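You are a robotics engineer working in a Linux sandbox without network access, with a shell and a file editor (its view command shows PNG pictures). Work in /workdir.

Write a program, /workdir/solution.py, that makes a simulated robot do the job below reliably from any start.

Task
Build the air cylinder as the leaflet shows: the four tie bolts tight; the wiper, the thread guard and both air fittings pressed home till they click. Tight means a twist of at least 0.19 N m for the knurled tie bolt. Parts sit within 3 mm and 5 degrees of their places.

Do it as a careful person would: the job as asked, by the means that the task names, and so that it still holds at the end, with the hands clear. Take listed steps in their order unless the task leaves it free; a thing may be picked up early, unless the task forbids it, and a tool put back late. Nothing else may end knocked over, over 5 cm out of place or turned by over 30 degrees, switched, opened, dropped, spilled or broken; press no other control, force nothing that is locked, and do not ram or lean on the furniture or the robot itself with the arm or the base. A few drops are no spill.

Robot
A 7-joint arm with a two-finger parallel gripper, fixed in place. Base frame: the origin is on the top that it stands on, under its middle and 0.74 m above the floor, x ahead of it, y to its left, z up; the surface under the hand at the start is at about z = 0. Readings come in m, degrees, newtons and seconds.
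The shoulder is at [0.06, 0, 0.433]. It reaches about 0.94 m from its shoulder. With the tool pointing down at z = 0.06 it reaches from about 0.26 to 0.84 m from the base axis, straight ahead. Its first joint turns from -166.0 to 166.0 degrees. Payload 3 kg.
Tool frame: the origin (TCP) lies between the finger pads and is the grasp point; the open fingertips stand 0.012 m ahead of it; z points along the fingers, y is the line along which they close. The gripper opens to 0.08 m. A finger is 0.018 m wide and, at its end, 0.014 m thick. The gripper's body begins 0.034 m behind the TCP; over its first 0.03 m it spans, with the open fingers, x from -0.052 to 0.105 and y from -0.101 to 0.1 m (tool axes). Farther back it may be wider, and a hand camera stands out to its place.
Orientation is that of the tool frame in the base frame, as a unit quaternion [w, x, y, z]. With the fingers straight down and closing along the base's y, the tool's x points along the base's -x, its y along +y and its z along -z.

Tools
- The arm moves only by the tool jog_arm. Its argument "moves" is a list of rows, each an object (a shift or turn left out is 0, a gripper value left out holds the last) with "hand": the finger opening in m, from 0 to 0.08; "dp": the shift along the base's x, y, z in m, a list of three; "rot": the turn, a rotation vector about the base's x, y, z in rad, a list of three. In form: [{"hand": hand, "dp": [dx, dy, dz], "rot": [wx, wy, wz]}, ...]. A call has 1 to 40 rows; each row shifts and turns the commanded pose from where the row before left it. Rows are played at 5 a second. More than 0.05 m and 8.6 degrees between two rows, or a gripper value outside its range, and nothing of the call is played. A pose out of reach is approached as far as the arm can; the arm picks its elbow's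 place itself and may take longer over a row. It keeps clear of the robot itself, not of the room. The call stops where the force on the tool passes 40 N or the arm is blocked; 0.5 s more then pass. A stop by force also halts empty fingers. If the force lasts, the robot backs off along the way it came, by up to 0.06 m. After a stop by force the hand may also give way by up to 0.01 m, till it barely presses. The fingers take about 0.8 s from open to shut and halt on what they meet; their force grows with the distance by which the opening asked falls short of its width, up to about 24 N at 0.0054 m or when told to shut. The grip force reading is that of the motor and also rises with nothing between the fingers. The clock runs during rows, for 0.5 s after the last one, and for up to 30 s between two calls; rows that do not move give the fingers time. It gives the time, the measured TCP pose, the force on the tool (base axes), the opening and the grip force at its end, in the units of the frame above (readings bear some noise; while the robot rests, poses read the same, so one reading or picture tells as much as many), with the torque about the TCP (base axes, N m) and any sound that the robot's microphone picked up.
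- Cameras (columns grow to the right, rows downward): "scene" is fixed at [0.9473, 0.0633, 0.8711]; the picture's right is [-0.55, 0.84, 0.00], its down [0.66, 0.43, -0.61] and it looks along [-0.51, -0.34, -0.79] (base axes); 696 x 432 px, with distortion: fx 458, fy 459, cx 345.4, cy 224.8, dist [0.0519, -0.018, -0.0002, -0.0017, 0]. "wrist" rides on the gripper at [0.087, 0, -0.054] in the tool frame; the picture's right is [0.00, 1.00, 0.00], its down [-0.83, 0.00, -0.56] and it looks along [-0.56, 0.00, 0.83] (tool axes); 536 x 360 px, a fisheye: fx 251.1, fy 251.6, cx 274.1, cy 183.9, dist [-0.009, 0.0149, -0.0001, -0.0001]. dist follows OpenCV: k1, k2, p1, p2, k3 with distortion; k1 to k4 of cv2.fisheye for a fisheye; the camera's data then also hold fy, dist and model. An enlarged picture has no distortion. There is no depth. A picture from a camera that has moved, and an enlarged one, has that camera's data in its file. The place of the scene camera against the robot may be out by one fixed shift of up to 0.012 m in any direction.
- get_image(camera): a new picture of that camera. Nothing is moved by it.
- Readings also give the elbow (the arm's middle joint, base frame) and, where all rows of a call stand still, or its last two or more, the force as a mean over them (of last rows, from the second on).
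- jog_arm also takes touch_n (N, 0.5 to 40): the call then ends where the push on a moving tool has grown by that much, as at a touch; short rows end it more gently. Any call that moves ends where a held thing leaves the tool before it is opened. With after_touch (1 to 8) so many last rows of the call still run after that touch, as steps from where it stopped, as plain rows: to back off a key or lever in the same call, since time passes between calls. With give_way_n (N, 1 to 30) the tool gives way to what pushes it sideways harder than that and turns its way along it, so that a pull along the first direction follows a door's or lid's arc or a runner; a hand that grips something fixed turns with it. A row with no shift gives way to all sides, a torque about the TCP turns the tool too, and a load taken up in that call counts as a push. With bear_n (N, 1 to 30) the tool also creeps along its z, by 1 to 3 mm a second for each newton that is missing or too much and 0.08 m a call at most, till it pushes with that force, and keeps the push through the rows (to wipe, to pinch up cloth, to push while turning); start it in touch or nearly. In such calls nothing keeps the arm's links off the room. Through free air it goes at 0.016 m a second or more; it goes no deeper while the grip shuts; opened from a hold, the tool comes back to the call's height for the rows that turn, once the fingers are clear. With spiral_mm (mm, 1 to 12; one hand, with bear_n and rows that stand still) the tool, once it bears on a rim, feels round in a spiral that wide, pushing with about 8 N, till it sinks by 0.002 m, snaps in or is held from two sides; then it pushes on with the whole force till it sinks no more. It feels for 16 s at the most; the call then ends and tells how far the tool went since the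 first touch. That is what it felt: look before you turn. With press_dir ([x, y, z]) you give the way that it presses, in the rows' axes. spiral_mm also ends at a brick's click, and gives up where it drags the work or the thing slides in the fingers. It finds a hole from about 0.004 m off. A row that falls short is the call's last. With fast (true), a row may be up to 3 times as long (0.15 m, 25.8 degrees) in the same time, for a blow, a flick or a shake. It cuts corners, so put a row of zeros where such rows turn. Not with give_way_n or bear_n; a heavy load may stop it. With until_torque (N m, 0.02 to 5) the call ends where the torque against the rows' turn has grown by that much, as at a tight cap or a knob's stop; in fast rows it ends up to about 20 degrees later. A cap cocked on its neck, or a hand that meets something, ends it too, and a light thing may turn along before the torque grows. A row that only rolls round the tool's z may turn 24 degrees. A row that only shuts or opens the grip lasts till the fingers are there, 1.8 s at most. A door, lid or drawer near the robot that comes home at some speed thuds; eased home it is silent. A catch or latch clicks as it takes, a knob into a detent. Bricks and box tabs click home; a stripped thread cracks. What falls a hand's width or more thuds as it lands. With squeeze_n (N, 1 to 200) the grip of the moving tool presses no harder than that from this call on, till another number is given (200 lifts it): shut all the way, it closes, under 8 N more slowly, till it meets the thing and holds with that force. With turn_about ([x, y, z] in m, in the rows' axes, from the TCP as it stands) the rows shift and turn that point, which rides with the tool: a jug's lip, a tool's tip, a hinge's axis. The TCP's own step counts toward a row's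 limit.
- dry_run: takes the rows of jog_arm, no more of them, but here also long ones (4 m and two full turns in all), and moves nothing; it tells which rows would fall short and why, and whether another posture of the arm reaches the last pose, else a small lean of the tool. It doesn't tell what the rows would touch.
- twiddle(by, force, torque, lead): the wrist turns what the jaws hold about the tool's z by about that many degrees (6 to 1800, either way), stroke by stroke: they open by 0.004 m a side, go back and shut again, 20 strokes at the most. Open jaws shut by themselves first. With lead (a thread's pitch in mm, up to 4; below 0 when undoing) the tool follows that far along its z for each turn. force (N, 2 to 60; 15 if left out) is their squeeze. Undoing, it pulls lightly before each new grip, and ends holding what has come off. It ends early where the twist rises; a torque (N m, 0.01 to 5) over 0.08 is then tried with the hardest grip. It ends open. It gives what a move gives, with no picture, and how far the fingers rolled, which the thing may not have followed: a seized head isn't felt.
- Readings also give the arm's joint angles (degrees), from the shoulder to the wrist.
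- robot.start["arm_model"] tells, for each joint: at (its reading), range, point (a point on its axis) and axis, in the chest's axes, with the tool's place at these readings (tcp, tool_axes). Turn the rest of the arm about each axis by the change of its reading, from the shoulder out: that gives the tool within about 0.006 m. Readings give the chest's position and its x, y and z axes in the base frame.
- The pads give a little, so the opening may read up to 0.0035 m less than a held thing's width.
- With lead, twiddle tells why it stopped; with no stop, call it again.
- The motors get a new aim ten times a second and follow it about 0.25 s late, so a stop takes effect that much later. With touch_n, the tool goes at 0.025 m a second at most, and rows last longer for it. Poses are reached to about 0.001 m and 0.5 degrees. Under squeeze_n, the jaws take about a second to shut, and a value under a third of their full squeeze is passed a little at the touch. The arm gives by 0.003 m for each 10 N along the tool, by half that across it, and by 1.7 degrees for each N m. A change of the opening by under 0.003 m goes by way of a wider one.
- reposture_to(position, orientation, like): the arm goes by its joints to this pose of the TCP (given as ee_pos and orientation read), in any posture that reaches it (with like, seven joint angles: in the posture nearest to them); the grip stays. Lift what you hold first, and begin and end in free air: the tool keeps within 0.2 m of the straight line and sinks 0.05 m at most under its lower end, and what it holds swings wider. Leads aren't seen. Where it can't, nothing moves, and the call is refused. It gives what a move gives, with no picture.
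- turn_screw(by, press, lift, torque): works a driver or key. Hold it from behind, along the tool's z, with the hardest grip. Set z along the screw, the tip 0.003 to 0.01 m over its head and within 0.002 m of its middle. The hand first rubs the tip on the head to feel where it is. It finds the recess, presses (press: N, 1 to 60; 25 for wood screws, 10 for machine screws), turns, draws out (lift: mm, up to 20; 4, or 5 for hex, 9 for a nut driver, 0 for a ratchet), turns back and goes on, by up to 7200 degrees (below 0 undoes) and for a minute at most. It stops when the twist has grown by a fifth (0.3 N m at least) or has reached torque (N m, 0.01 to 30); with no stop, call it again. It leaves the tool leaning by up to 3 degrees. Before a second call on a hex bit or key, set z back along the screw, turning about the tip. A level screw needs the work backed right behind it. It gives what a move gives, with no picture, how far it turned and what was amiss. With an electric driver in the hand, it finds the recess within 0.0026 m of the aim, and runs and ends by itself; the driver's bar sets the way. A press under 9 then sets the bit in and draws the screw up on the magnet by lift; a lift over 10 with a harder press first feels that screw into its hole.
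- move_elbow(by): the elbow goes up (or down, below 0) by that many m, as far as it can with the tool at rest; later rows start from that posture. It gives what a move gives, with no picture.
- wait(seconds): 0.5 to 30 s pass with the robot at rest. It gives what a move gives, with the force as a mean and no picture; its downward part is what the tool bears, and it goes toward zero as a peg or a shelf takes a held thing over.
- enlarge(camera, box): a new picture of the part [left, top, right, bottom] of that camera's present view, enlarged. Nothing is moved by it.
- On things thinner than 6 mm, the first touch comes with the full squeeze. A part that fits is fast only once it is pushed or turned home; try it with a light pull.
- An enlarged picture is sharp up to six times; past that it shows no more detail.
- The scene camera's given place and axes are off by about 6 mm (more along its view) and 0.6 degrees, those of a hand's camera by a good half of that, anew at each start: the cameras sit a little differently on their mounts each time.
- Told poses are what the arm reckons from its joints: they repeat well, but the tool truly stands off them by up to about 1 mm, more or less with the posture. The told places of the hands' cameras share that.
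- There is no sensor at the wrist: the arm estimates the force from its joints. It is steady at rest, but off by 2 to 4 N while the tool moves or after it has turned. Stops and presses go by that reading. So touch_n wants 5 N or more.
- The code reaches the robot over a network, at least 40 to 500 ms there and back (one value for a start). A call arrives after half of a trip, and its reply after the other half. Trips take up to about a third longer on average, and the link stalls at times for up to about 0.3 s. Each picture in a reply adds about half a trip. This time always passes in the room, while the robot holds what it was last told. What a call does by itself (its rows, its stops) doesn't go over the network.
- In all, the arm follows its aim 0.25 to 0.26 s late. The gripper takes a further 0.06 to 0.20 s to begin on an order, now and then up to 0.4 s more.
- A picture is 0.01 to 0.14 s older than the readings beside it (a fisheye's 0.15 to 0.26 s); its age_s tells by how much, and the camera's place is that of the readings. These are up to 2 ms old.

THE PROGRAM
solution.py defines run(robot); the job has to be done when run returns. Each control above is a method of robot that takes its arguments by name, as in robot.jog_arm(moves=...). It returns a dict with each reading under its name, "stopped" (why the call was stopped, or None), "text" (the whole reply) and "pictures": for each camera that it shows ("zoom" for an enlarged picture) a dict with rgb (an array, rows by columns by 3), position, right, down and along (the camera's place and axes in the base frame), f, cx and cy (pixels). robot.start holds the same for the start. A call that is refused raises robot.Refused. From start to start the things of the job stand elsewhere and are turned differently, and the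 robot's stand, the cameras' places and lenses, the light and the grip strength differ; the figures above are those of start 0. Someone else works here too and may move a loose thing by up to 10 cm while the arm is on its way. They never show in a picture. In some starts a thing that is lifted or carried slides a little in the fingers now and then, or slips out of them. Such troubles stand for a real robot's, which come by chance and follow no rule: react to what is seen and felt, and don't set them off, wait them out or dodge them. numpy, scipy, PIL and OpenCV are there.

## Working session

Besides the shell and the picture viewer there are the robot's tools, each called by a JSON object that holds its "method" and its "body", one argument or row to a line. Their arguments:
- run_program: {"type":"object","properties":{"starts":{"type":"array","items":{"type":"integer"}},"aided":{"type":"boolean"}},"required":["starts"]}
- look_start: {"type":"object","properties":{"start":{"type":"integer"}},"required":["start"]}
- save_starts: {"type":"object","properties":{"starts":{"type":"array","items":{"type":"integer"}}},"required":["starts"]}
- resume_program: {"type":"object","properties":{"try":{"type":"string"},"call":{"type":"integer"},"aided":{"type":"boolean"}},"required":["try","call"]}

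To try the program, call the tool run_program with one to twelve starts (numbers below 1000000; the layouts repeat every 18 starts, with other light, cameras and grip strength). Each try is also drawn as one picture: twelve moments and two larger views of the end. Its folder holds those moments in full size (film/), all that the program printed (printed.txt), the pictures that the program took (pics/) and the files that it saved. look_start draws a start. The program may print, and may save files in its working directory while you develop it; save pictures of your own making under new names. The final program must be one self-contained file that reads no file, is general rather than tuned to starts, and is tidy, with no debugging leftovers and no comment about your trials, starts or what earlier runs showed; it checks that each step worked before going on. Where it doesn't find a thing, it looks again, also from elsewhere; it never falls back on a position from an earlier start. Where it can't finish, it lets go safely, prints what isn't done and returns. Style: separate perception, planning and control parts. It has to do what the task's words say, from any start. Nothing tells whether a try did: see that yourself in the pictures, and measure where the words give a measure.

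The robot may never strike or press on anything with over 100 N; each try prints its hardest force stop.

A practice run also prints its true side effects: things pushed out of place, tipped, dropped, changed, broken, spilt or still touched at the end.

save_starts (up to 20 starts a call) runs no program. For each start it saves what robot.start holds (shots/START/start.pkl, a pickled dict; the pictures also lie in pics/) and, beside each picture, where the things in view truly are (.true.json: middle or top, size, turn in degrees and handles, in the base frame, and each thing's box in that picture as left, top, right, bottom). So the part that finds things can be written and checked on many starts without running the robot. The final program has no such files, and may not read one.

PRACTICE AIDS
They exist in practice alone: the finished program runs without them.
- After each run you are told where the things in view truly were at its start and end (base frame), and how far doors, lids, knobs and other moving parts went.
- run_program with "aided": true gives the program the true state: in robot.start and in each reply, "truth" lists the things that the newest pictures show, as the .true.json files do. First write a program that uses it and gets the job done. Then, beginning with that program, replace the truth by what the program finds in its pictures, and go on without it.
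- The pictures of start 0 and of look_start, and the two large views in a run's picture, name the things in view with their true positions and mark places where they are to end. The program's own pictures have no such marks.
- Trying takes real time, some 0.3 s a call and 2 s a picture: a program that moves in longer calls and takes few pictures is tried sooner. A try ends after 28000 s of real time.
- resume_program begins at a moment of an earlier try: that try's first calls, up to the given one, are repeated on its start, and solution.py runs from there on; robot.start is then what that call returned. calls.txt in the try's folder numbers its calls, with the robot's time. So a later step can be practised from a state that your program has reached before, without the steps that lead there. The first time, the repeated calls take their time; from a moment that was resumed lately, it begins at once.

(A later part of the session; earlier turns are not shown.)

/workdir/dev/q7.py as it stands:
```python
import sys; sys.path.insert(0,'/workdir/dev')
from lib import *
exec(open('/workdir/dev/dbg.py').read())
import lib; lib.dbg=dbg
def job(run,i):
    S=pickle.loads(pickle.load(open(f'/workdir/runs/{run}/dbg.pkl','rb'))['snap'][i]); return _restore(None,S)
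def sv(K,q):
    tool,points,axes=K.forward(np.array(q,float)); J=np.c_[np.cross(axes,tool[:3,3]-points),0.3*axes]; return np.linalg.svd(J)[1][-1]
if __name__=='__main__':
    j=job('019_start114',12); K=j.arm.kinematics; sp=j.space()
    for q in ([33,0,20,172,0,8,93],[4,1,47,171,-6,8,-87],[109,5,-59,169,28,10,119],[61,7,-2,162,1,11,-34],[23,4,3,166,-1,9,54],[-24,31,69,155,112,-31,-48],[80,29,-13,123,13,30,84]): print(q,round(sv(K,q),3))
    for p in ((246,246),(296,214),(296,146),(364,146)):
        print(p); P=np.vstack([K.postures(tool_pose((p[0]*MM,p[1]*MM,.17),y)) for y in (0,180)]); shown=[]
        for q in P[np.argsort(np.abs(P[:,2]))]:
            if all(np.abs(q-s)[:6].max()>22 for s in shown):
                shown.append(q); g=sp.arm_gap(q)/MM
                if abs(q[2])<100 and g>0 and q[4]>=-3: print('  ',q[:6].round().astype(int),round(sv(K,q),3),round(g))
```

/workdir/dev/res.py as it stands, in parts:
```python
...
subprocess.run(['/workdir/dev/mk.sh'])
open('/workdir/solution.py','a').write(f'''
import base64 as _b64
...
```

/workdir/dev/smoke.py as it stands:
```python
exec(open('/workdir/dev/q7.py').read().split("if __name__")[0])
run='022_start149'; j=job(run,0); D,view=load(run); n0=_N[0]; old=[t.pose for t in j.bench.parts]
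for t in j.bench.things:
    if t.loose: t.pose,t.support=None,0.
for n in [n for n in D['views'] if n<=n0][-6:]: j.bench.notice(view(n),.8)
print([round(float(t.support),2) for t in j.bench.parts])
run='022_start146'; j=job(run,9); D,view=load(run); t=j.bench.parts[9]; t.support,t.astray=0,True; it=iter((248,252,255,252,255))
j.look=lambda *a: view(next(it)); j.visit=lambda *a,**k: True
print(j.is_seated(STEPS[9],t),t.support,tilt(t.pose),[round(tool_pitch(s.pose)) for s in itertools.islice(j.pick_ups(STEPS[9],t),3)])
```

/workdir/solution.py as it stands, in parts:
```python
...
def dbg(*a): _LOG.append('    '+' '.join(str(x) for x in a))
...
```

```bash
cd /workdir && ls runs/027_start185 && cut -c1-250 runs/027_start185/printed.txt | head -30; cat dev/lg.sh; cat dev/dbg.py
```

```text
calls.txt
dbg.pkl
film
film.png
log.txt
pics
printed.txt
solution.py
tightening a tie bolt: the hand was stopped while turning it
bronze rod bush: the arm fell short (out of reach)
The cylinder is built.
#!/bin/sh
# usage: lg.sh run from to
sed -n "/===== $2/,/===== $3/p" /workdir/runs/$1/log.txt | grep -v -e ' enlarge ' -e ' wait ' | sed -e 's/; the commanded pose[^|]*//g; s/stopped in row [0-9]*: the force on the tool changed by as much as was asked/TOUCH/g; s/ (the readings are from after the stop)//g; s/jog_arm/jog/; s/reposture_to /swing/; s/, /,/g; s/\(\.[0-9][0-9]\)[0-9]\+/\1/g; s/ STOPPED<[^>]*>/ !/; s/ t=[0-9.]*//; s/ g=[-0-9.]*//' | cut -c1-${4:-260}

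# ---------------- development wrapper ----------------
import pickle as _pickle, traceback as _tb
_STD={'clock','ee_pos','orientation','contact_force','mean force','moment','opening','grip_force','joint angles','elbow',"joints allow a turn about the tool's z of",'chest position','chest axes'}
_LOG=[]; _VIEWS={}; _N=[0]; _FITS=[]; _MISC={}
np.set_printoptions(suppress=True,linewidth=200,precision=2)
def dbg(*a): _LOG.append('    '+' '.join(str(x) for x in a))
class _Spy:
    def __init__(s,r): s._r=r; s.start=r.start; s.Refused=r.Refused
    def __getattr__(s,name):
        f=getattr(s._r,name)
        def call(**kw):
            _N[0]+=1
            try: r=f(**kw)
            except s.Refused as e:
                _LOG.append(f'{_N[0]} {name} REFUSED {e}'); raise
            o={k:v for k,v in kw.items() if k not in('moves','position','orientation','like','camera')}
            if 'moves' in kw:
                o['n']=len(kw['moves']); o['dp']=(sum(np.array(m.get('dp',[0,0,0.])) for m in kw['moves'])*1000).round(1).tolist()
                for m in kw['moves']:
                    if 'hand' in m: o['hand']=round(m['hand']*1000,1)
            line=f'{_N[0]} {name} '+' '.join(f'{k}={v}' for k,v in o.items())
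            if 'ee_pos' in r:
                line+=f" -> t={r['clock']} p={(np.array(r['ee_pos'])*1000).round(1).tolist()} F={r['contact_force']} w={r['opening']*1000:.1f} g={r['grip_force']}"+(f" M={r['moment']}" if _MISC.get('M') else '')+(f" q={np.round(r['joint angles']).astype(int).tolist()}" if name in('reposture_to','twiddle') or any(any(m.get('rot',[0])) and norm(m['rot'])>.03 for m in kw.get('moves',())) else '')
                ex=[l for l in r['text'].splitlines() if l.split(':')[0] not in _STD and not l.startswith('truth')]
                if r.get('stopped'): line+=f" STOPPED<{r['stopped']}>"
                if ex: line+=' | '+' | '.join(ex)
            if 'truth' in r: _MISC.setdefault('truth',{})[_N[0]]=r['truth']
            _LOG.append(line); return r
        return call
_take=Camera.take
def _t(s,*a,**k):
    v=_take(s,*a,**k); v.n=_N[0]; _VIEWS[v.n]=dict(tool=v.tool,mount=s.mount,opening=a[1]); _MISC['mount']=s.mount; return v
Camera.take=_t
_refine=refine
_NAMES={id(v.shape):k for k,v in list(globals().items()) if isinstance(v,Kind)}
def refine(views,shape,pose,*a,**k):
    f=_refine(views,shape,pose,*a,**k); _FITS.append((views[0].n,_NAMES.get(id(shape)),f.pose,f.support,f.share)); return f
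_run=run
def run(robot):
    try: _run(_Spy(robot))
    except Exception: print(_tb.format_exc()[-300:]); _LOG.append(_tb.format_exc())
    finally:
        open('log.txt','w').write('\n'.join(_LOG)+'\n'); _pickle.dump(dict(views=_VIEWS,fits=_FITS,**_MISC),open('dbg.pkl','wb'))
def _snap(j):
    return dict(n=_N[0],things=[(t.pose,t.support,t.loose) for t in j.bench.things],more=[(t.astray,t.run) for t in j.bench.things],colour=j.bench.table_colour,
                camera={k:v for k,v in j.camera.__dict__.items() if k!='robot'},kin=dict(j.arm.kinematics.__dict__),
                arm={k:v for k,v in j.arm.__dict__.items() if k not in('robot','kinematics','reply')})
def _restore(robot,S):
    j=Job.__new__(Job); j.bench=Bench(); j.held=j.hold=j.grip_used=None
    for t,(p,s,l) in zip(j.bench.things,S['things']): t.pose,t.support,t.loose=p,s,l
    j.bench.table_colour=S['colour']; j.spoilt=[]; j.tightened=False; j.target=np.eye(4)
    for t,m in zip(j.bench.things,S.get('more',())): t.astray,t.run=m
    j.camera=Camera.__new__(Camera); j.camera.__dict__.update(S['camera'],robot=robot)
    j.arm=Arm.__new__(Arm); j.arm.__dict__.update(S['arm'],robot=robot,kinematics=Kinematics.__new__(Kinematics)); j.arm.kinematics.__dict__.update(S['kin'])
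    j.arm.gripped=0.; _N[0]=S['n']; return j
_do=Job.do
def _d(j,i):
    dbg('=====',STEPS[i].kind.name,i); _MISC.setdefault('snap',{})[i]=_pickle.dumps(_snap(j)); _do(j,i)
Job.do=_d
```

```bash
cd /workdir && grep -n -B9 -A7 "SETBACK" runs/027_start185/log.txt | grep -v -e ' enlarge ' -e ' wait ' | cut -c1-420
```

```text
501-385 jog_arm n=2 dp=[0.0, 0.0, -2.1] -> t=1334.4 p=[432.6, -83.4, 203.3] F=[-3.1, 0.8, -0.1] w=37.6 g=0.0
503-    mate 0.7077178742093112 0.6261558784676354 [-0.28  0.28 -0.08] -0.11175882527186332
504-387 jog_arm touch_n=8 n=2 dp=[0.1, 0.2, -33.9] -> t=1337.0 p=[432.2, -83.5, 169.5] F=[-0.8, -0.2, -0.8] w=37.6 g=0.1
505-388 twiddle by=1800.0 force=60 torque=0.25 lead=1.0 -> t=1338.1 p=[431.3, -83.8, 169.5] F=[-1.4, -0.3, 1.4] w=23.8 g=34.1 q=[-2, 9, -9, 159, 6, 13, 63] STOPPED<the force on the tool passed its limit at 40 N (the readings are from after the stop); the commanded pose is now the measured one> | stops so far: 1, the hardest at 40 N | stopped: the force on the tool passed its limit at 40 N (the readings are from after
506-389 jog_arm n=2 dp=[0.0, 0.0, 0.0] hand=37.6 -> t=1339.7 p=[431.3, -83.9, 169.6] F=[-2.8, -1.1, 0.9] w=37.6 g=0.0 | stops so far: 1, the hardest at 40 N
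507-    turned 0.0 6.08 None
508-390 jog_arm n=17 dp=[0.0, 0.0, 0.0] -> t=1343.8 p=[431.2, -83.3, 169.1] F=[2.1, -0.5, -1.3] w=37.6 g=0.0 q=[-18, 9, 4, 159, -3, 13, -16] | stops so far: 1, the hardest at 40 N
509-391 jog_arm n=3 dp=[0.0, 0.0, 50.5] -> t=1345.0 p=[431.1, -83.8, 219.6] F=[2.8, -0.4, 0.9] w=37.6 g=0.1 | stops so far: 1, the hardest at 40 N
510:    SETBACK the hand was stopped while turning it
511-392 reposture_to  -> t=1348.0 p=[432.3, -83.5, 218.3] F=[5.1, -1.6, -0.2] w=37.6 g=0.2 q=[-15, -2, 2, 160, 0, 22, -93] | stops so far: 1, the hardest at 40 N
512-393 jog_arm n=2 dp=[0.0, 0.0, -14.1] -> t=1349.1 p=[432.1, -83.4, 204.0] F=[5.6, -0.8, 0.8] w=37.6 g=0.2 | stops so far: 1, the hardest at 40 N
514-    mate 0.7472510798525227 0.7292882147024504 [-0.45  0.24 -0.12] -0.1373073671146301
515-395 jog_arm touch_n=8 n=2 dp=[-0.2, -0.0, -34.8] -> t=1351.7 p=[431.5, -83.4, 169.2] F=[-3.1, -1.8, 1.0] w=37.6 g=0.1 | stops so far: 1, the hardest at 40 N
516-396 twiddle by=1800.0 force=60 torque=0.25 lead=1.0 -> t=1364.4 p=[431.4, -82.9, 169.1] F=[-1.8, -1.5, 0.5] w=37.8 g=0.1 q=[-15, 9, 2, 159, -1, 12, -91] STOPPED<the twist at the wrist rose to the torque asked for> | stops so far: 1, the hardest at 40 N | fingers rolled: 0.0 | strokes: 2 | stopped: the twist at the wrist rose to the torque asked for
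517-    turned 0.0 6.08 0.25
--
557-425 jog_arm n=5 dp=[-14.1, 37.4, -150.5] -> t=1452.2 p=[153.4, -249.2, 67.6] F=[-4.4, 1.9, 1.1] w=43.6 g=0.1 | stops so far: 1, the hardest at 40 N
559-    close look 0.6354164190649222 [-1.58  0.59  0.47] 0.0 pitch -0.0
560-427 jog_arm n=2 dp=[-1.6, 0.6, -6.3] -> t=1453.6 p=[151.8, -248.0, 61.0] F=[-3.8, 2.8, 1.7] w=43.6 g=0.1 | stops so far: 1, the hardest at 40 N
561-428 jog_arm touch_n=8 n=2 dp=[0.0, 0.0, -27.2] -> t=1455.6 p=[152.0, -247.7, 34.1] F=[0.1, -0.6, -0.3] w=43.6 g=0.1 | stops so far: 1, the hardest at 40 N
562-429 jog_arm n=2 dp=[0.0, 0.0, 0.0] hand=0.0 -> t=1456.9 p=[152.0, -247.7, 34.2] F=[1.4, -0.3, 0.0] w=28.4 g=33.8 | stops so far: 1, the hardest at 40 N
563-430 jog_arm n=2 dp=[0.0, 0.0, 8.0] -> t=1457.9 p=[151.6, -247.5, 41.5] F=[0.9, -0.4, -0.5] w=28.4 g=33.8 | stops so far: 1, the hardest at 40 N
564-431 jog_arm n=10 dp=[13.9, -37.5, 197.9] -> t=1460.8 p=[159.9, -271.5, 164.2] F=[1.1, -1.6, -2.5] w=28.4 g=34.4 | out of reach, approached as far as the arm can: row 6 (row 6: joint 4 at its end (1 is at the shoulder); short by 0.01 m and 0.0 degrees) | stops so far: 1, the hardest at 40 N
565-432 jog_arm touch_n=10 n=3 dp=[20.7, -56.3, 0.0] -> t=1464.1 p=[181.3, -328.4, 164.3] F=[-1.1, 0.7, -0.5] w=28.4 g=34.0 | stops so far: 1, the hardest at 40 N
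566:    SETBACK the arm fell short (out of reach)
567-433 jog_arm n=3 dp=[0.0, 0.0, 35.6] -> t=1465.9 p=[180.8, -327.6, 199.6] F=[-1.2, 0.3, 0.0] w=28.4 g=34.1 | stops so far: 1, the hardest at 40 N
568-434 reposture_to  -> t=1470.2 p=[431.7, -35.2, 243.2] F=[1.8, -0.6, 0.7] w=28.4 g=34.0 q=[-8, -8, 3, 161, 1, 26, -7] | stops so far: 1, the hardest at 40 N
569-435 jog_arm n=2 dp=[0.0, 0.0, -10.0] -> t=1471.3 p=[431.5, -35.2, 233.2] F=[1.5, 0.8, 2.8] w=28.4 g=33.9 | stops so far: 1, the hardest at 40 N
571-    hold 0.6643437305697263 [ 0.44  0.08 -0.36] 0.048455379231913426
573-    mate 0.6550849799499396 0.7333333333333333 [-0.3   0.17 -0.59] -0.13078491276556292
```

```bash
cd /workdir && cat > dev/final.sh <<'EOF'
#!/bin/sh
cd /workdir && cat src/*.py | grep -v '^\s*dbg(' > solution.py && python3 -B -c "import solution" && echo final built
EOF
chmod +x dev/final.sh && python3 dev/smoke.py && dev/final.sh && grep -n -i -E "dbg|truth|open\(|pickle|start [0-9]|trial|TODO" solution.py; wc -l solution.py; awk 'length>135' solution.py | wc -l; awk '{ if (length>m) m=length } END {print m}' solution.py
python3 - <<'EOF'
import ast,re,collections
src=open('/workdir/solution.py').read()
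tree=ast.parse(src)
names=set()
for n in ast.walk(tree):
    if isinstance(n,(ast.FunctionDef,ast.ClassDef)): names.add(n.name)
    elif isinstance(n,ast.Name) and isinstance(n.ctx,ast.Store): names.add(n.id)
    elif isinstance(n,ast.Attribute) and isinstance(n.ctx,ast.Store): names.add(n.attr)
    elif isinstance(n,ast.alias): names.add(n.asname or n.name)
    elif isinstance(n,ast.arg): names.add(n.arg)
c=collections.Counter(re.findall(r'\w+',src))
print([n for n in names if c[n]<2])
# unused locals / args per function
for f in ast.walk(tree):
    if isinstance(f,ast.FunctionDef):
        st={n.id for n in ast.walk(f) if isinstance(n,ast.Name) and isinstance(n.ctx,ast.Store)}|{a.arg for a in f.args.args}
        ld={n.id for n in ast.walk(f) if isinstance(n,ast.Name) and isinstance(n.ctx,ast.Load)}
        u=st-ld-{'_','self'}
        if u: print(f.name,u)
EOF
grep -n -B1 -A1 -P '^\n\n\n\n' solution.py | head; python3 - <<'EOF'
import re
s=open('/workdir/solution.py').read()
print([s[:m.start()].count('\n') for m in re.finditer(r'\n{4,}',s)], repr(s[-60:]))
EOF
```

```text
[0.88, 0.84, 0.76, 0.88, 0.82, 0.88, 0.73, 0.8, 0.71, 0.87, 0.79, 0.75, 0.81, 0.8, 0.9, 0.86, 0.82]
False 0.5660349176745822 1.347488283576034 [0, 0, 0]
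final built
2074 solution.py
1
137
[]
edges {'eye'}
[] '", self.stand_clear)\n\n\ndef run(robot):\n    Job(robot).run()\n'
```

{"method": "run_program", "body": {
  "starts": [205,206,207,208,209,210,211,212,213,214,215,216],
  "aided": false
}}

```text
start 205: the program ran to its end; ended at 1908 s after 569 calls; force stops 0; side effects: none; picture: runs/028_start205/film.png
truly, at the start (base frame, m): barrel seal middle [0.327, 0.442, 0.012], turned -97.0 degrees; yellow end stop middle [0.412, 0.429, 0.007], turned -56.0 degrees; cylinder barrel middle [0.328, 0.674, 0.045], turned -12.0 degrees; piston rod middle [0.413, 0.661, 0.075], turned -45.0 degrees; sensor ring middle [0.185, 0.317, 0.005], turned -3.0 degrees; stroke spacer middle [0.48, 0.528, 0.009], turned 113.0 degrees; bumper ring middle [0.485, 0.449, 0.005], turned 120.0 degrees; cylinder head middle [0.22, 0.085, 0.021], turned -143.0 degrees; bronze rod bush middle [0.182, 0.242, 0.014], turned -16.0 degrees; knurled tie bolt middle [0.48, 0.134, 0.077], turned -80.0 degrees; knurled tie bolt middle [0.49, 0.072, 0.077], turned -80.0 degrees; knurled tie bolt middle [0.501, 0.015, 0.077], turned -80.0 degrees; knurled tie bolt middle [0.511, -0.047, 0.077], turned -80.0 degrees; rod wiper middle [0.323, -0.106, 0.009], turned 48.0 degrees; red thread guard middle [0.431, 0.537, 0.01], turned -55.0 degrees; green air fitting middle [0.426, 0.093, 0.045], turned -80.0 degrees
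truly, at the end (base frame, m): barrel seal middle [0.33, 0.28, 0.029], turned -122.0 degrees; cylinder barrel middle [0.33, 0.28, 0.076], turned -82.0 degrees; cylinder head middle [0.33, 0.262, 0.135], turned -90.0 degrees; knurled tie bolt middle [0.296, 0.314, 0.097], turned -89.0 degrees; knurled tie bolt middle [0.364, 0.246, 0.097], turned -98.0 degrees; knurled tie bolt middle [0.296, 0.246, 0.097], turned -40.0 degrees; knurled tie bolt middle [0.364, 0.314, 0.097], turned -44.0 degrees; rod wiper middle [0.33, 0.28, 0.158], turned 147.0 degrees; red thread guard middle [0.33, 0.28, 0.182], turned -60.0 degrees; green air fitting middle [0.268, 0.28, 0.041], turned 174.0 degrees; yellow air fitting middle [0.33, 0.218, 0.145], turned -1.0 degrees; seal rest middle [0.327, 0.442, 0.005], turned -97.0 degrees; bolt stand middle [0.466, 0.039, 0.02], turned -80.0 degrees; air cylinder leaflet middle [0.659, 0.267, 0.133], turned -89.0 degrees
cylinder barrel: it is not where it was seen
The cylinder is built.

start 206: the program ran to its end; ended at 1737 s after 571 calls; force stops 0; side effects: none; picture: runs/028_start206/film.png
truly, at the start (base frame, m): barrel seal middle [0.26, 0.508, 0.012], turned -95.0 degrees; yellow end stop middle [0.131, 0.323, 0.007], turned -155.0 degrees; cylinder barrel middle [0.354, 0.648, 0.045], turned 46.0 degrees; piston rod middle [0.576, 0.678, 0.075], turned 86.0 degrees; sensor ring middle [0.264, 0.673, 0.005], turned 86.0 degrees; stroke spacer middle [0.19, 0.278, 0.009], turned 161.0 degrees; bumper ring middle [0.084, 0.485, 0.005], turned 34.0 degrees; cylinder head middle [0.197, 0.102, 0.021], turned -107.0 degrees; bronze rod bush middle [0.311, 0.21, 0.014], turned 64.0 degrees; knurled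 tie bolt middle [0.462, 0.066, 0.077], turned -102.0 degrees; knurled tie bolt middle [0.448, 0.005, 0.077], turned -102.0 degrees; knurled tie bolt middle [0.437, -0.051, 0.077], turned -102.0 degrees; knurled tie bolt middle [0.423, -0.113, 0.077], turned -102.0 degrees; rod wiper middle [0.595, 0.036, 0.009], turned -25.0 degrees; red thread guard middle [0.333, 0.544, 0.01], turned -94.0 degrees; green air fitting middle [0.397, 0.048, 0.045], turned -102.0 degrees
truly, at the end (base frame, m): cylinder barrel middle [0.33, 0.33, 0.076], turned 94.0 degrees; cylinder head middle [0.33, 0.312, 0.135], turned -90.0 degrees; knurled tie bolt middle [0.364, 0.296, 0.097], turned -110.0 degrees; knurled tie bolt middle [0.364, 0.364, 0.097], turned -80.0 degrees; knurled tie bolt middle [0.296, 0.296, 0.097], turned -32.0 degrees; knurled tie bolt middle [0.296, 0.364, 0.097], turned -46.0 degrees; rod wiper middle [0.33, 0.33, 0.158], turned 54.0 degrees; red thread guard middle [0.33, 0.33, 0.182], turned -129.0 degrees; green air fitting middle [0.268, 0.33, 0.041], turned -47.0 degrees; yellow air fitting middle [0.33, 0.268, 0.145], turned -112.0 degrees; seal rest middle [0.26, 0.508, 0.005], turned -95.0 degrees; air cylinder leaflet middle [0.623, 0.303, 0.133], turned -90.0 degrees
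yellow end stop: it is not where it was seen
piston rod: it slipped out of the fingers
tie bolt: it slipped out of the fingers
bronze rod bush: the arm found no way (it found no way there; nothing moved)
The cylinder is built.

start 207: the program ran to its end; ended at 1524 s after 517 calls; force stops 0; side effects: none; picture: runs/028_start207/film.png
truly, at the start (base frame, m): barrel seal middle [0.615, -0.123, 0.012], turned 176.0 degrees; yellow end stop middle [0.445, -0.073, 0.007], turned 125.0 degrees; cylinder barrel middle [0.619, -0.292, 0.045], turned 84.0 degrees; piston rod middle [0.846, -0.297, 0.075], turned 168.0 degrees; sensor ring middle [0.368, -0.073, 0.005], turned 5.0 degrees; stroke spacer middle [0.646, -0.219, 0.009], turned -156.0 degrees; bumper ring middle [0.702, -0.174, 0.005], turned 92.0 degrees; cylinder head middle [0.242, -0.115, 0.021], turned -122.0 degrees; bronze rod bush middle [0.187, -0.258, 0.014], turned -141.0 degrees; knurled tie bolt middle [0.199, -0.405, 0.077], turned 180.0 degrees; knurled tie bolt middle [0.136, -0.404, 0.077], turned 180.0 degrees; knurled tie bolt middle [0.079, -0.405, 0.077], turned 180.0 degrees; knurled tie bolt middle [0.016, -0.404, 0.077], turned 180.0 degrees; rod wiper middle [0.278, -0.326, 0.009], turned -121.0 degrees; red thread guard middle [0.766, -0.071, 0.01], turned -99.0 degrees; green air fitting middle [0.168, -0.345, 0.045], turned 180.0 degrees
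truly, at the end (base frame, m): barrel seal middle [0.43, -0.23, 0.029], turned 131.0 degrees; cylinder barrel middle [0.43, -0.23, 0.076], turned 43.0 degrees; piston rod middle [0.43, -0.231, 0.111], turned 158.0 degrees; cylinder head middle [0.412, -0.23, 0.135], turned -180.0 degrees; knurled tie bolt middle [0.396, -0.264, 0.097], turned -134.0 degrees; knurled tie bolt middle [0.464, -0.196, 0.097], turned -160.0 degrees; knurled tie bolt middle [0.396, -0.196, 0.097], turned 148.0 degrees; knurled tie bolt middle [0.464, -0.264, 0.097], turned -158.0 degrees; rod wiper middle [0.43, -0.23, 0.158], turned -81.0 degrees; red thread guard middle [0.43, -0.231, 0.182], turned -174.0 degrees; green air fitting middle [0.43, -0.168, 0.041], turned 165.0 degrees; yellow air fitting middle [0.368, -0.23, 0.145], turned -159.0 degrees; seal rest middle [0.615, -0.123, 0.005], turned 176.0 degrees; air cylinder leaflet middle [0.481, -0.512, 0.133], turned 171.0 degrees
The cylinder is built.

start 208: the program ran to its end; ended at 1507 s after 514 calls; force stops 0; side effects: none; picture: runs/028_start208/film.png
truly, at the start (base frame, m): barrel seal middle [0.574, 0.19, 0.012], turned -148.0 degrees; yellow end stop middle [0.617, 0.355, 0.007], turned -4.0 degrees; cylinder barrel middle [0.558, -0.104, 0.045], turned 101.0 degrees; piston rod middle [0.733, 0.13, 0.075], turned 30.0 degrees; sensor ring middle [0.856, 0.158, 0.005], turned 5.0 degrees; stroke spacer middle [0.686, 0.271, 0.009], turned 115.0 degrees; bumper ring middle [0.745, 0.316, 0.005], turned 84.0 degrees; cylinder head middle [0.381, 0.189, 0.021], turned 97.0 degrees; bronze rod bush middle [0.107, -0.148, 0.014], turned -135.0 degrees; knurled tie bolt middle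 [0.417, -0.091, 0.077], turned -122.0 degrees; knurled tie bolt middle [0.384, -0.144, 0.077], turned -122.0 degrees; knurled tie bolt middle [0.354, -0.193, 0.077], turned -122.0 degrees; knurled tie bolt middle [0.32, -0.246, 0.077], turned -122.0 degrees; rod wiper middle [0.412, -0.441, 0.009], turned -86.0 degrees; red thread guard middle [0.688, 0.209, 0.01], turned -94.0 degrees; green air fitting middle [0.35, -0.086, 0.045], turned -122.0 degrees
truly, at the end (base frame, m): cylinder barrel middle [0.502, 0.036, 0.076], turned 106.0 degrees; cylinder head middle [0.489, 0.023, 0.135], turned -135.0 degrees; knurled tie bolt middle [0.502, -0.013, 0.097], turned -177.0 degrees; knurled tie bolt middle [0.502, 0.084, 0.097], turned -121.0 degrees; knurled tie bolt middle [0.454, 0.036, 0.097], turned -72.0 degrees; knurled tie bolt middle [0.55, 0.036, 0.097], turned -83.0 degrees; rod wiper middle [0.502, 0.036, 0.158], turned -61.0 degrees; red thread guard middle [0.502, 0.036, 0.182], turned -34.0 degrees; green air fitting middle [0.458, 0.079, 0.041], turned -137.0 degrees; yellow air fitting middle [0.458, -0.008, 0.144], turned -47.0 degrees; seal rest middle [0.574, 0.19, 0.005], turned -148.0 degrees; bolt stand middle [0.344, -0.153, 0.02], turned -122.0 degrees; air cylinder leaflet middle [0.804, -0.138, 0.133], turned -135.0 degrees
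The cylinder is built.

start 209: the program ran to its end; ended at 1593 s after 530 calls; force stops 2, the hardest at 40 N; side effects: none; picture: runs/028_start209/film.png
truly, at the start (base frame, m): barrel seal middle [0.181, 0.41, 0.012], turned -99.0 degrees; yellow end stop middle [0.264, 0.752, 0.007], turned -2.0 degrees; cylinder barrel middle [0.303, 0.604, 0.045], turned 112.0 degrees; piston rod middle [0.149, 0.568, 0.075], turned 76.0 degrees; sensor ring middle [0.449, 0.308, 0.005], turned -162.0 degrees; stroke spacer middle [0.5, 0.57, 0.009], turned -103.0 degrees; bumper ring middle [0.512, 0.291, 0.005], turned 175.0 degrees; cylinder head middle [0.123, 0.264, 0.021], turned 24.0 degrees; bronze rod bush middle [0.356, -0.128, 0.014], turned -177.0 degrees; knurled tie bolt middle [0.514, 0.13, 0.077], turned -90.0 degrees; knurled tie bolt middle [0.514, 0.067, 0.077], turned -90.0 degrees; knurled tie bolt middle [0.515, 0.01, 0.077], turned -90.0 degrees; knurled tie bolt middle [0.514, -0.053, 0.077], turned -90.0 degrees; rod wiper middle [0.251, -0.069, 0.009], turned 72.0 degrees; red thread guard middle [0.28, 0.687, 0.01], turned 50.0 degrees; green air fitting middle [0.455, 0.099, 0.045], turned -90.0 degrees
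truly, at the end (base frame, m): barrel seal middle [0.33, 0.28, 0.029], turned -134.0 degrees; cylinder barrel middle [0.33, 0.28, 0.076], turned 121.0 degrees; piston rod middle [0.331, 0.28, 0.111], turned 41.0 degrees; cylinder head middle [0.33, 0.262, 0.135], turned -90.0 degrees; knurled tie bolt middle [0.296, 0.314, 0.097], turned -105.0 degrees; knurled tie bolt middle [0.364, 0.246, 0.097], turned -90.0 degrees; knurled tie bolt middle [0.296, 0.246, 0.097], turned -44.0 degrees; knurled tie bolt middle [0.364, 0.314, 0.097], turned -65.0 degrees; rod wiper middle [0.33, 0.28, 0.158], turned -128.0 degrees; red thread guard middle [0.331, 0.28, 0.182], turned 125.0 degrees; green air fitting middle [0.268, 0.28, 0.041], turned 174.0 degrees; yellow air fitting middle [0.33, 0.218, 0.145], turned -51.0 degrees; seal rest middle [0.182, 0.41, 0.005], turned -99.0 degrees; bolt stand middle [0.485, 0.039, 0.02], turned -90.0 degrees; air cylinder leaflet middle [0.653, 0.385, 0.133], turned -92.0 degrees
The cylinder is built.

start 210: the program ran to its end; ended at 1695 s after 592 calls; force stops 0; side effects: none; picture: runs/028_start210/film.png
truly, at the start (base frame, m): barrel seal middle [0.438, 0.246, 0.012], turned -139.0 degrees; yellow end stop middle [0.692, 0.072, 0.007], turned -159.0 degrees; cylinder barrel middle [0.641, 0.18, 0.045], turned 50.0 degrees; piston rod middle [0.663, 0.341, 0.075], turned -92.0 degrees; sensor ring middle [0.762, 0.221, 0.005], turned 110.0 degrees; stroke spacer middle [0.446, 0.347, 0.009], turned -107.0 degrees; bumper ring middle [0.576, 0.011, 0.005], turned -104.0 degrees; cylinder head middle [0.509, -0.102, 0.021], turned -141.0 degrees; bronze rod bush middle [0.295, -0.047, 0.014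], turned -108.0 degrees; knurled tie bolt middle [0.373, -0.177, 0.077], turned -139.0 degrees; knurled tie bolt middle [0.326, -0.217, 0.077], turned -139.0 degrees; knurled tie bolt middle [0.282, -0.256, 0.077], turned -139.0 degrees; knurled tie bolt middle [0.234, -0.296, 0.077], turned -139.0 degrees; rod wiper middle [0.3, 0.056, 0.009], turned -70.0 degrees; red thread guard middle [0.847, 0.112, 0.01], turned 73.0 degrees; green air fitting middle [0.311, -0.152, 0.045], turned -139.0 degrees
truly, at the end (base frame, m): barrel seal middle [0.467, 0.071, 0.029], turned 161.0 degrees; cylinder barrel middle [0.467, 0.071, 0.076], turned 15.0 degrees; cylinder head middle [0.454, 0.058, 0.135], turned -135.0 degrees; knurled tie bolt middle [0.467, 0.023, 0.097], turned -150.0 degrees; knurled tie bolt middle [0.515, 0.071, 0.097], turned -154.0 degrees; knurled tie bolt middle [0.419, 0.071, 0.097], turned -85.0 degrees; knurled tie bolt middle [0.467, 0.119, 0.097], turned -108.0 degrees; rod wiper middle [0.467, 0.071, 0.158], turned -35.0 degrees; red thread guard middle [0.467, 0.071, 0.182], turned 27.0 degrees; green air fitting middle [0.423, 0.115, 0.041], turned -150.0 degrees; yellow air fitting middle [0.423, 0.027, 0.144], turned 135.0 degrees; seal rest middle [0.438, 0.246, 0.005], turned -139.0 degrees; air cylinder leaflet middle [0.725, -0.142, 0.133], turned -135.0 degrees; bolt stand middle [0.285, -0.214, 0.02], turned -139.0 degrees
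tie bolt: it slipped out of the fingers
bronze rod bush: the arm fell short (out of reach)
red thread guard: it slipped out of the fingers
red thread guard: it needs a new grip
The cylinder is built.

start 211: the program ran to its end; ended at 1578 s after 516 calls; force stops 0; side effects: none; picture: runs/028_start211/film.png
truly, at the start (base frame, m): barrel seal middle [0.205, 0.544, 0.012], turned -81.0 degrees; yellow end stop middle [0.203, 0.694, 0.007], turned -23.0 degrees; cylinder barrel middle [0.418, 0.385, 0.045], turned -15.0 degrees; piston rod middle [0.351, 0.61, 0.075], turned 164.0 degrees; sensor ring middle [0.061, 0.536, 0.005], turned 173.0 degrees; stroke spacer middle [0.3, 0.498, 0.009], turned -174.0 degrees; bumper ring middle [0.4, 0.75, 0.005], turned -68.0 degrees; cylinder head middle [0.067, 0.355, 0.021], turned -143.0 degrees; bronze rod bush middle [0.203, 0.02, 0.014], turned -47.0 degrees; knurled tie bolt middle [0.41, 0.134, 0.077], turned -88.0 degrees; knurled tie bolt middle [0.411, 0.072, 0.077], turned -88.0 degrees; knurled tie bolt middle [0.414, 0.014, 0.077], turned -88.0 degrees; knurled tie bolt middle [0.415, -0.048, 0.077], turned -88.0 degrees; rod wiper middle [0.439, 0.228, 0.009], turned 121.0 degrees; red thread guard middle [0.379, 0.529, 0.01], turned -66.0 degrees; green air fitting middle [0.351, 0.102, 0.045], turned -88.0 degrees
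truly, at the end (base frame, m): cylinder barrel middle [0.28, 0.33, 0.076], turned -15.0 degrees; cylinder head middle [0.28, 0.312, 0.135], turned -90.0 degrees; knurled tie bolt middle [0.314, 0.296, 0.097], turned -101.0 degrees; knurled tie bolt middle [0.246, 0.296, 0.097], turned -158.0 degrees; knurled tie bolt middle [0.314, 0.364, 0.097], turned -74.0 degrees; knurled tie bolt middle [0.246, 0.364, 0.097], turned -68.0 degrees; rod wiper middle [0.28, 0.33, 0.158], turned 91.0 degrees; red thread guard middle [0.28, 0.33, 0.182], turned -65.0 degrees; green air fitting middle [0.218, 0.33, 0.041], turned 174.0 degrees; yellow air fitting middle [0.28, 0.269, 0.144], turned 67.0 degrees; seal rest middle [0.204, 0.543, 0.005], turned -81.0 degrees; air cylinder leaflet middle [0.596, 0.373, 0.133], turned -89.0 degrees; bolt stand middle [0.383, 0.043, 0.02], turned -88.0 degrees
The cylinder is built.

start 212: the program ran to its end; ended at 1593 s after 524 calls; force stops 0; side effects: none; picture: runs/028_start212/film.png
truly, at the start (base frame, m): barrel seal middle [0.247, 0.516, 0.012], turned -80.0 degrees; yellow end stop middle [0.504, 0.328, 0.007], turned -57.0 degrees; cylinder barrel middle [0.287, 0.678, 0.045], turned -84.0 degrees; piston rod middle [0.413, 0.501, 0.075], turned -12.0 degrees; sensor ring middle [0.421, 0.595, 0.005], turned 153.0 degrees; stroke spacer middle [0.489, 0.465, 0.009], turned -163.0 degrees; bumper ring middle [0.261, 0.416, 0.005], turned -17.0 degrees; cylinder head middle [0.151, 0.343, 0.021], turned 101.0 degrees; bronze rod bush middle [0.2, -0.083, 0.014], turned 155.0 degrees; knurled tie bolt middle [0.389, 0.02, 0.077], turned -89.0 degrees; knurled tie bolt middle [0.389, -0.043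, 0.077], turned -89.0 degrees; knurled tie bolt middle [0.391, -0.101, 0.077], turned -89.0 degrees; knurled tie bolt middle [0.391, -0.163, 0.077], turned -89.0 degrees; rod wiper middle [0.315, 0.102, 0.009], turned 138.0 degrees; red thread guard middle [0.173, 0.632, 0.01], turned -90.0 degrees; green air fitting middle [0.33, -0.012, 0.045], turned -89.0 degrees
truly, at the end (base frame, m): barrel seal middle [0.33, 0.28, 0.029], turned -86.0 degrees; cylinder barrel middle [0.33, 0.28, 0.076], turned -54.0 degrees; cylinder head middle [0.33, 0.262, 0.135], turned -90.0 degrees; knurled tie bolt middle [0.364, 0.246, 0.097], turned -95.0 degrees; knurled tie bolt middle [0.364, 0.314, 0.097], turned -44.0 degrees; knurled tie bolt middle [0.296, 0.246, 0.097], turned -17.0 degrees; knurled tie bolt middle [0.296, 0.314, 0.097], turned -58.0 degrees; rod wiper middle [0.33, 0.28, 0.158], turned -172.0 degrees; red thread guard middle [0.33, 0.28, 0.182], turned -76.0 degrees; green air fitting middle [0.268, 0.28, 0.041], turned -75.0 degrees; yellow air fitting middle [0.33, 0.218, 0.145], turned 0.0 degrees; seal rest middle [0.247, 0.515, 0.005], turned -80.0 degrees; air cylinder leaflet middle [0.658, 0.314, 0.133], turned -89.0 degrees
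The cylinder is built.

start 213: the program ran to its end; ended at 586 s after 207 calls; force stops 0; side effects: none; picture: runs/028_start213/film.png
truly, at the start (base frame, m): barrel seal middle [0.222, 0.539, 0.012], turned -90.0 degrees; yellow end stop middle [0.454, 0.729, 0.007], turned 0.0 degrees; cylinder barrel middle [0.159, 0.392, 0.045], turned -134.0 degrees; piston rod middle [0.376, 0.626, 0.075], turned 73.0 degrees; sensor ring middle [0.148, 0.722, 0.005], turned -119.0 degrees; stroke spacer middle [0.279, 0.698, 0.009], turned 172.0 degrees; bumper ring middle [0.288, 0.513, 0.005], turned -102.0 degrees; cylinder head middle [0.141, 0.266, 0.021], turned -81.0 degrees; bronze rod bush middle [0.315, 0.191, 0.014], turned 128.0 degrees; knurled tie bolt middle [0.491, 0.138, 0.077], turned -103.0 degrees; knurled tie bolt middle [0.476, 0.077, 0.077], turned -103.0 degrees; knurled tie bolt middle [0.464, 0.021, 0.077], turned -103.0 degrees; knurled tie bolt middle [0.448, -0.04, 0.077], turned -103.0 degrees; rod wiper middle [0.437, 0.242, 0.009], turned -42.0 degrees; red thread guard middle [0.207, 0.667, 0.01], turned -73.0 degrees; green air fitting middle [0.426, 0.122, 0.045], turned -103.0 degrees
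truly, at the end (base frame, m): barrel seal middle [0.222, 0.539, 0.012], turned -90.0 degrees; yellow end stop middle [0.222, 0.354, 0.007], turned -2.0 degrees; cylinder barrel middle [0.158, 0.392, 0.045], turned -134.0 degrees; piston rod middle [0.09, 0.56, 0.075], turned 103.0 degrees; sensor ring middle [0.148, 0.722, 0.005], turned -119.0 degrees; stroke spacer middle [0.279, 0.698, 0.009], turned 172.0 degrees; bumper ring middle [0.288, 0.513, 0.005], turned -102.0 degrees; cylinder head middle [0.141, 0.266, 0.021], turned -81.0 degrees; bronze rod bush middle [0.315, 0.191, 0.014], turned 128.0 degrees; knurled tie bolt middle [0.491, 0.138, 0.077], turned -103.0 degrees; knurled tie bolt middle [0.476, 0.077, 0.077], turned -103.0 degrees; knurled tie bolt middle [0.464, 0.021, 0.077], turned -103.0 degrees; rod wiper middle [0.437, 0.242, 0.009], turned -42.0 degrees; red thread guard middle [0.207, 0.667, 0.01], turned -73.0 degrees; green air fitting middle [0.426, 0.122, 0.045], turned -103.0 degrees; seal rest middle [0.222, 0.539, 0.005], turned -90.0 degrees
yellow end stop: it, or a part in its way, first had to be moved
yellow end stop: it slipped out of the fingers
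yellow end stop: it is out of the hand's reach
yellow end stop: it is out of the hand's reach
yellow end stop: it is out of the hand's reach
yellow end stop: it is out of the hand's reach
yellow end stop: it is out of the hand's reach
yellow end stop: it is out of the hand's reach
yellow end stop: it is out of the hand's reach
yellow end stop: it is out of the hand's reach
yellow end stop: it is out of the hand's reach
yellow end stop: it is out of the hand's reach
Not fitted: yellow end stop, barrel seal, piston rod, sensor ring, stroke spacer, bumper ring, cylinder barrel, cylinder head, tie bolt, tie bolt, tie bolt, tie bolt, bronze rod bush, rod wiper, red thread guard, yellow air fitting, green air fitting; the tie bolts are not all tight.

start 214: the program ran to its end; ended at 653 s after 322 calls; force stops 1, the hardest at 40 N; side effects: none; picture: runs/028_start214/film.png
truly, at the start (base frame, m): barrel seal middle [0.109, 0.451, 0.012], turned -95.0 degrees; yellow end stop middle [0.315, 0.646, 0.007], turned -174.0 degrees; cylinder barrel middle [0.209, 0.718, 0.045], turned 90.0 degrees; piston rod middle [0.352, 0.577, 0.075], turned 161.0 degrees; sensor ring middle [0.433, 0.293, 0.005], turned -113.0 degrees; stroke spacer middle [0.562, 0.542, 0.009], turned 122.0 degrees; bumper ring middle [0.446, 0.423, 0.005], turned 65.0 degrees; cylinder head middle [0.247, 0.133, 0.021], turned -116.0 degrees; bronze rod bush middle [0.201, -0.043, 0.014], turned -127.0 degrees; knurled tie bolt middle [0.415, 0.121, 0.077], turned -90.0 degrees; knurled tie bolt middle [0.414, 0.058, 0.077], turned -90.0 degrees; knurled tie bolt middle [0.415, 0.001, 0.077], turned -90.0 degrees; knurled tie bolt middle [0.414, -0.062, 0.077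], turned -90.0 degrees; rod wiper middle [0.333, -0.149, 0.009], turned -19.0 degrees; red thread guard middle [0.239, 0.598, 0.01], turned 18.0 degrees; green air fitting middle [0.355, 0.09, 0.045], turned -90.0 degrees
truly, at the end (base frame, m): barrel seal middle [0.109, 0.451, 0.012], turned -95.0 degrees; yellow end stop middle [0.28, 0.329, 0.037], turned 93.0 degrees; cylinder barrel middle [0.209, 0.718, 0.045], turned 90.0 degrees; piston rod middle [0.352, 0.577, 0.075], turned 161.0 degrees; sensor ring middle [0.433, 0.293, 0.005], turned -113.0 degrees; stroke spacer middle [0.562, 0.542, 0.009], turned 122.0 degrees; bumper ring middle [0.446, 0.423, 0.005], turned 65.0 degrees; cylinder head middle [0.247, 0.133, 0.021], turned -116.0 degrees; bronze rod bush middle [0.201, -0.043, 0.014], turned -127.0 degrees; knurled tie bolt middle [0.415, 0.121, 0.077], turned -90.0 degrees; knurled tie bolt middle [0.414, 0.058, 0.077], turned -90.0 degrees; red thread guard middle [0.239, 0.598, 0.01], turned 18.0 degrees; seal rest middle [0.109, 0.451, 0.005], turned -95.0 degrees; air cylinder leaflet middle [0.591, 0.276, 0.133], turned -91.0 degrees; bolt stand middle [0.385, 0.03, 0.02], turned -90.0 degrees
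yellow end stop: it slipped out of the fingers
yellow end stop: the arm fell short (stopped in row 1: the force on the tool changed by as much as was asked; the commanded pose now lies on the row's line, as far along as the tool got)
yellow end stop: it is out of the hand's reach
yellow end stop: the arm fell short (stopped in row 1: the force on the tool changed by as much as was asked; the commanded pose now lies on the row's line, as far along as the tool got)
yellow end stop: the arm fell short (stopped in row 1: the force on the tool changed by as much as was asked; the commanded pose now lies on the row's line, as far along as the tool got)
yellow end stop: the arm fell short (stopped in row 1: the force on the tool passed its limit at 40 N (the readings are from after the stop); the commanded pose is now the measured one)
yellow end stop: the arm fell short (stopped in row 1: the force on the tool changed by as much as was asked; the commanded pose now lies on the row's line, as far along as the tool got)
yellow end stop: it is out of the hand's reach
yellow end stop: the arm fell short (stopped in row 1: the force on the tool changed by as much as was asked; the commanded pose now lies on the row's line, as far along as the tool got)
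yellow end stop: the arm fell short (stopped in row 1: the force on the tool changed by as much as was asked; the commanded pose now lies on the row's line, as far along as the tool got)
yellow end stop: the arm fell short (stopped in row 1: the force on the tool changed by as much as was asked; the commanded pose now lies on the row's line, as far along as the tool got)
yellow end stop: the arm fell short (stopped in row 1: the force on the tool changed by as much as was asked; the commanded pose now lies on the row's line, as far along as the tool got)
Not fitted: yellow end stop, barrel seal, piston rod, sensor ring, stroke spacer, bumper ring, cylinder barrel, cylinder head, tie bolt, tie bolt, tie bolt, tie bolt, bronze rod bush, rod wiper, red thread guard, yellow air fitting, green air fitting; the tie bolts are not all tight.

start 215: the program ran to its end; ended at 1686 s after 555 calls; force stops 0; side effects: none; picture: runs/028_start215/film.png
truly, at the start (base frame, m): barrel seal middle [0.492, 0.17, 0.012], turned -99.0 degrees; yellow end stop middle [0.671, 0.081, 0.007], turned 106.0 degrees; cylinder barrel middle [0.793, 0.081, 0.045], turned 148.0 degrees; piston rod middle [0.356, 0.123, 0.075], turned -107.0 degrees; sensor ring middle [0.736, 0.215, 0.005], turned -125.0 degrees; stroke spacer middle [0.633, 0.009, 0.009], turned 68.0 degrees; bumper ring middle [0.832, 0.151, 0.005], turned 60.0 degrees; cylinder head middle [0.539, -0.101, 0.021], turned 70.0 degrees; bronze rod bush middle [0.113, -0.173, 0.014], turned 158.0 degrees; knurled tie bolt middle [0.376, -0.354, 0.077], turned -153.0 degrees; knurled tie bolt middle [0.32, -0.382, 0.077], turned -153.0 degrees; knurled tie bolt middle [0.269, -0.408, 0.077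], turned -153.0 degrees; knurled tie bolt middle [0.213, -0.436, 0.077], turned -153.0 degrees; rod wiper middle [0.067, -0.238, 0.009], turned 13.0 degrees; red thread guard middle [0.611, 0.3, 0.01], turned 4.0 degrees; green air fitting middle [0.322, -0.315, 0.045], turned -153.0 degrees
truly, at the end (base frame, m): cylinder barrel middle [0.432, -0.035, 0.076], turned 83.0 degrees; piston rod middle [0.432, -0.035, 0.111], turned -168.0 degrees; cylinder head middle [0.419, -0.048, 0.135], turned -135.0 degrees; knurled tie bolt middle [0.431, -0.083, 0.097], turned -173.0 degrees; knurled tie bolt middle [0.383, -0.035, 0.097], turned -79.0 degrees; knurled tie bolt middle [0.479, -0.035, 0.097], turned -126.0 degrees; knurled tie bolt middle [0.431, 0.013, 0.097], turned -100.0 degrees; rod wiper middle [0.431, -0.035, 0.158], turned 58.0 degrees; red thread guard middle [0.432, -0.035, 0.182], turned -27.0 degrees; green air fitting middle [0.388, 0.008, 0.041], turned -94.0 degrees; yellow air fitting middle [0.388, -0.079, 0.144], turned 142.0 degrees; seal rest middle [0.491, 0.17, 0.005], turned -99.0 degrees; air cylinder leaflet middle [0.68, -0.228, 0.133], turned -133.0 degrees
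stroke spacer: it is not where it was seen
The cylinder is built.

start 216: the program ran to its end; ended at 1665 s after 519 calls; force stops 0; side effects: none; picture: runs/028_start216/film.png
truly, at the start (base frame, m): barrel seal middle [0.505, -0.178, 0.012], turned -179.0 degrees; yellow end stop middle [0.591, -0.311, 0.007], turned 67.0 degrees; cylinder barrel middle [0.395, -0.448, 0.045], turned -4.0 degrees; piston rod middle [0.784, -0.301, 0.075], turned -168.0 degrees; sensor ring middle [0.671, -0.472, 0.005], turned 78.0 degrees; stroke spacer middle [0.506, -0.079, 0.009], turned 67.0 degrees; bumper ring middle [0.73, -0.228, 0.005], turned -95.0 degrees; cylinder head middle [0.359, -0.16, 0.021], turned -158.0 degrees; bronze rod bush middle [-0.008, -0.422, 0.014], turned -109.0 degrees; knurled tie bolt middle [0.26, -0.41, 0.077], turned -167.0 degrees; knurled tie bolt middle [0.199, -0.423, 0.077], turned -167.0 degrees; knurled tie bolt middle [0.143, -0.437, 0.077], turned -167.0 degrees; knurled tie bolt middle [0.082, -0.45, 0.077], turned -167.0 degrees; rod wiper middle [0.18, -0.267, 0.009], turned 95.0 degrees; red thread guard middle [0.507, -0.46, 0.01], turned -45.0 degrees; green air fitting middle [0.217, -0.359, 0.045], turned -167.0 degrees
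truly, at the end (base frame, m): barrel seal middle [0.43, -0.33, 0.029], turned -164.0 degrees; cylinder barrel middle [0.43, -0.33, 0.076], turned 16.0 degrees; cylinder head middle [0.412, -0.33, 0.135], turned -180.0 degrees; knurled tie bolt middle [0.396, -0.364, 0.097], turned 158.0 degrees; knurled tie bolt middle [0.464, -0.296, 0.097], turned -164.0 degrees; knurled tie bolt middle [0.396, -0.296, 0.097], turned -118.0 degrees; knurled tie bolt middle [0.464, -0.364, 0.097], turned -149.0 degrees; rod wiper middle [0.43, -0.33, 0.158], turned 105.0 degrees; red thread guard middle [0.43, -0.33, 0.182], turned 0.0 degrees; green air fitting middle [0.43, -0.268, 0.041], turned -157.0 degrees; yellow air fitting middle [0.368, -0.33, 0.144], turned -87.0 degrees; seal rest middle [0.505, -0.178, 0.005], turned -179.0 degrees; bolt stand middle [0.165, -0.401, 0.02], turned -167.0 degrees; air cylinder leaflet middle [0.381, -0.628, 0.133], turned 175.0 degrees
tie bolt: it is not where it was seen
The cylinder is built.
```

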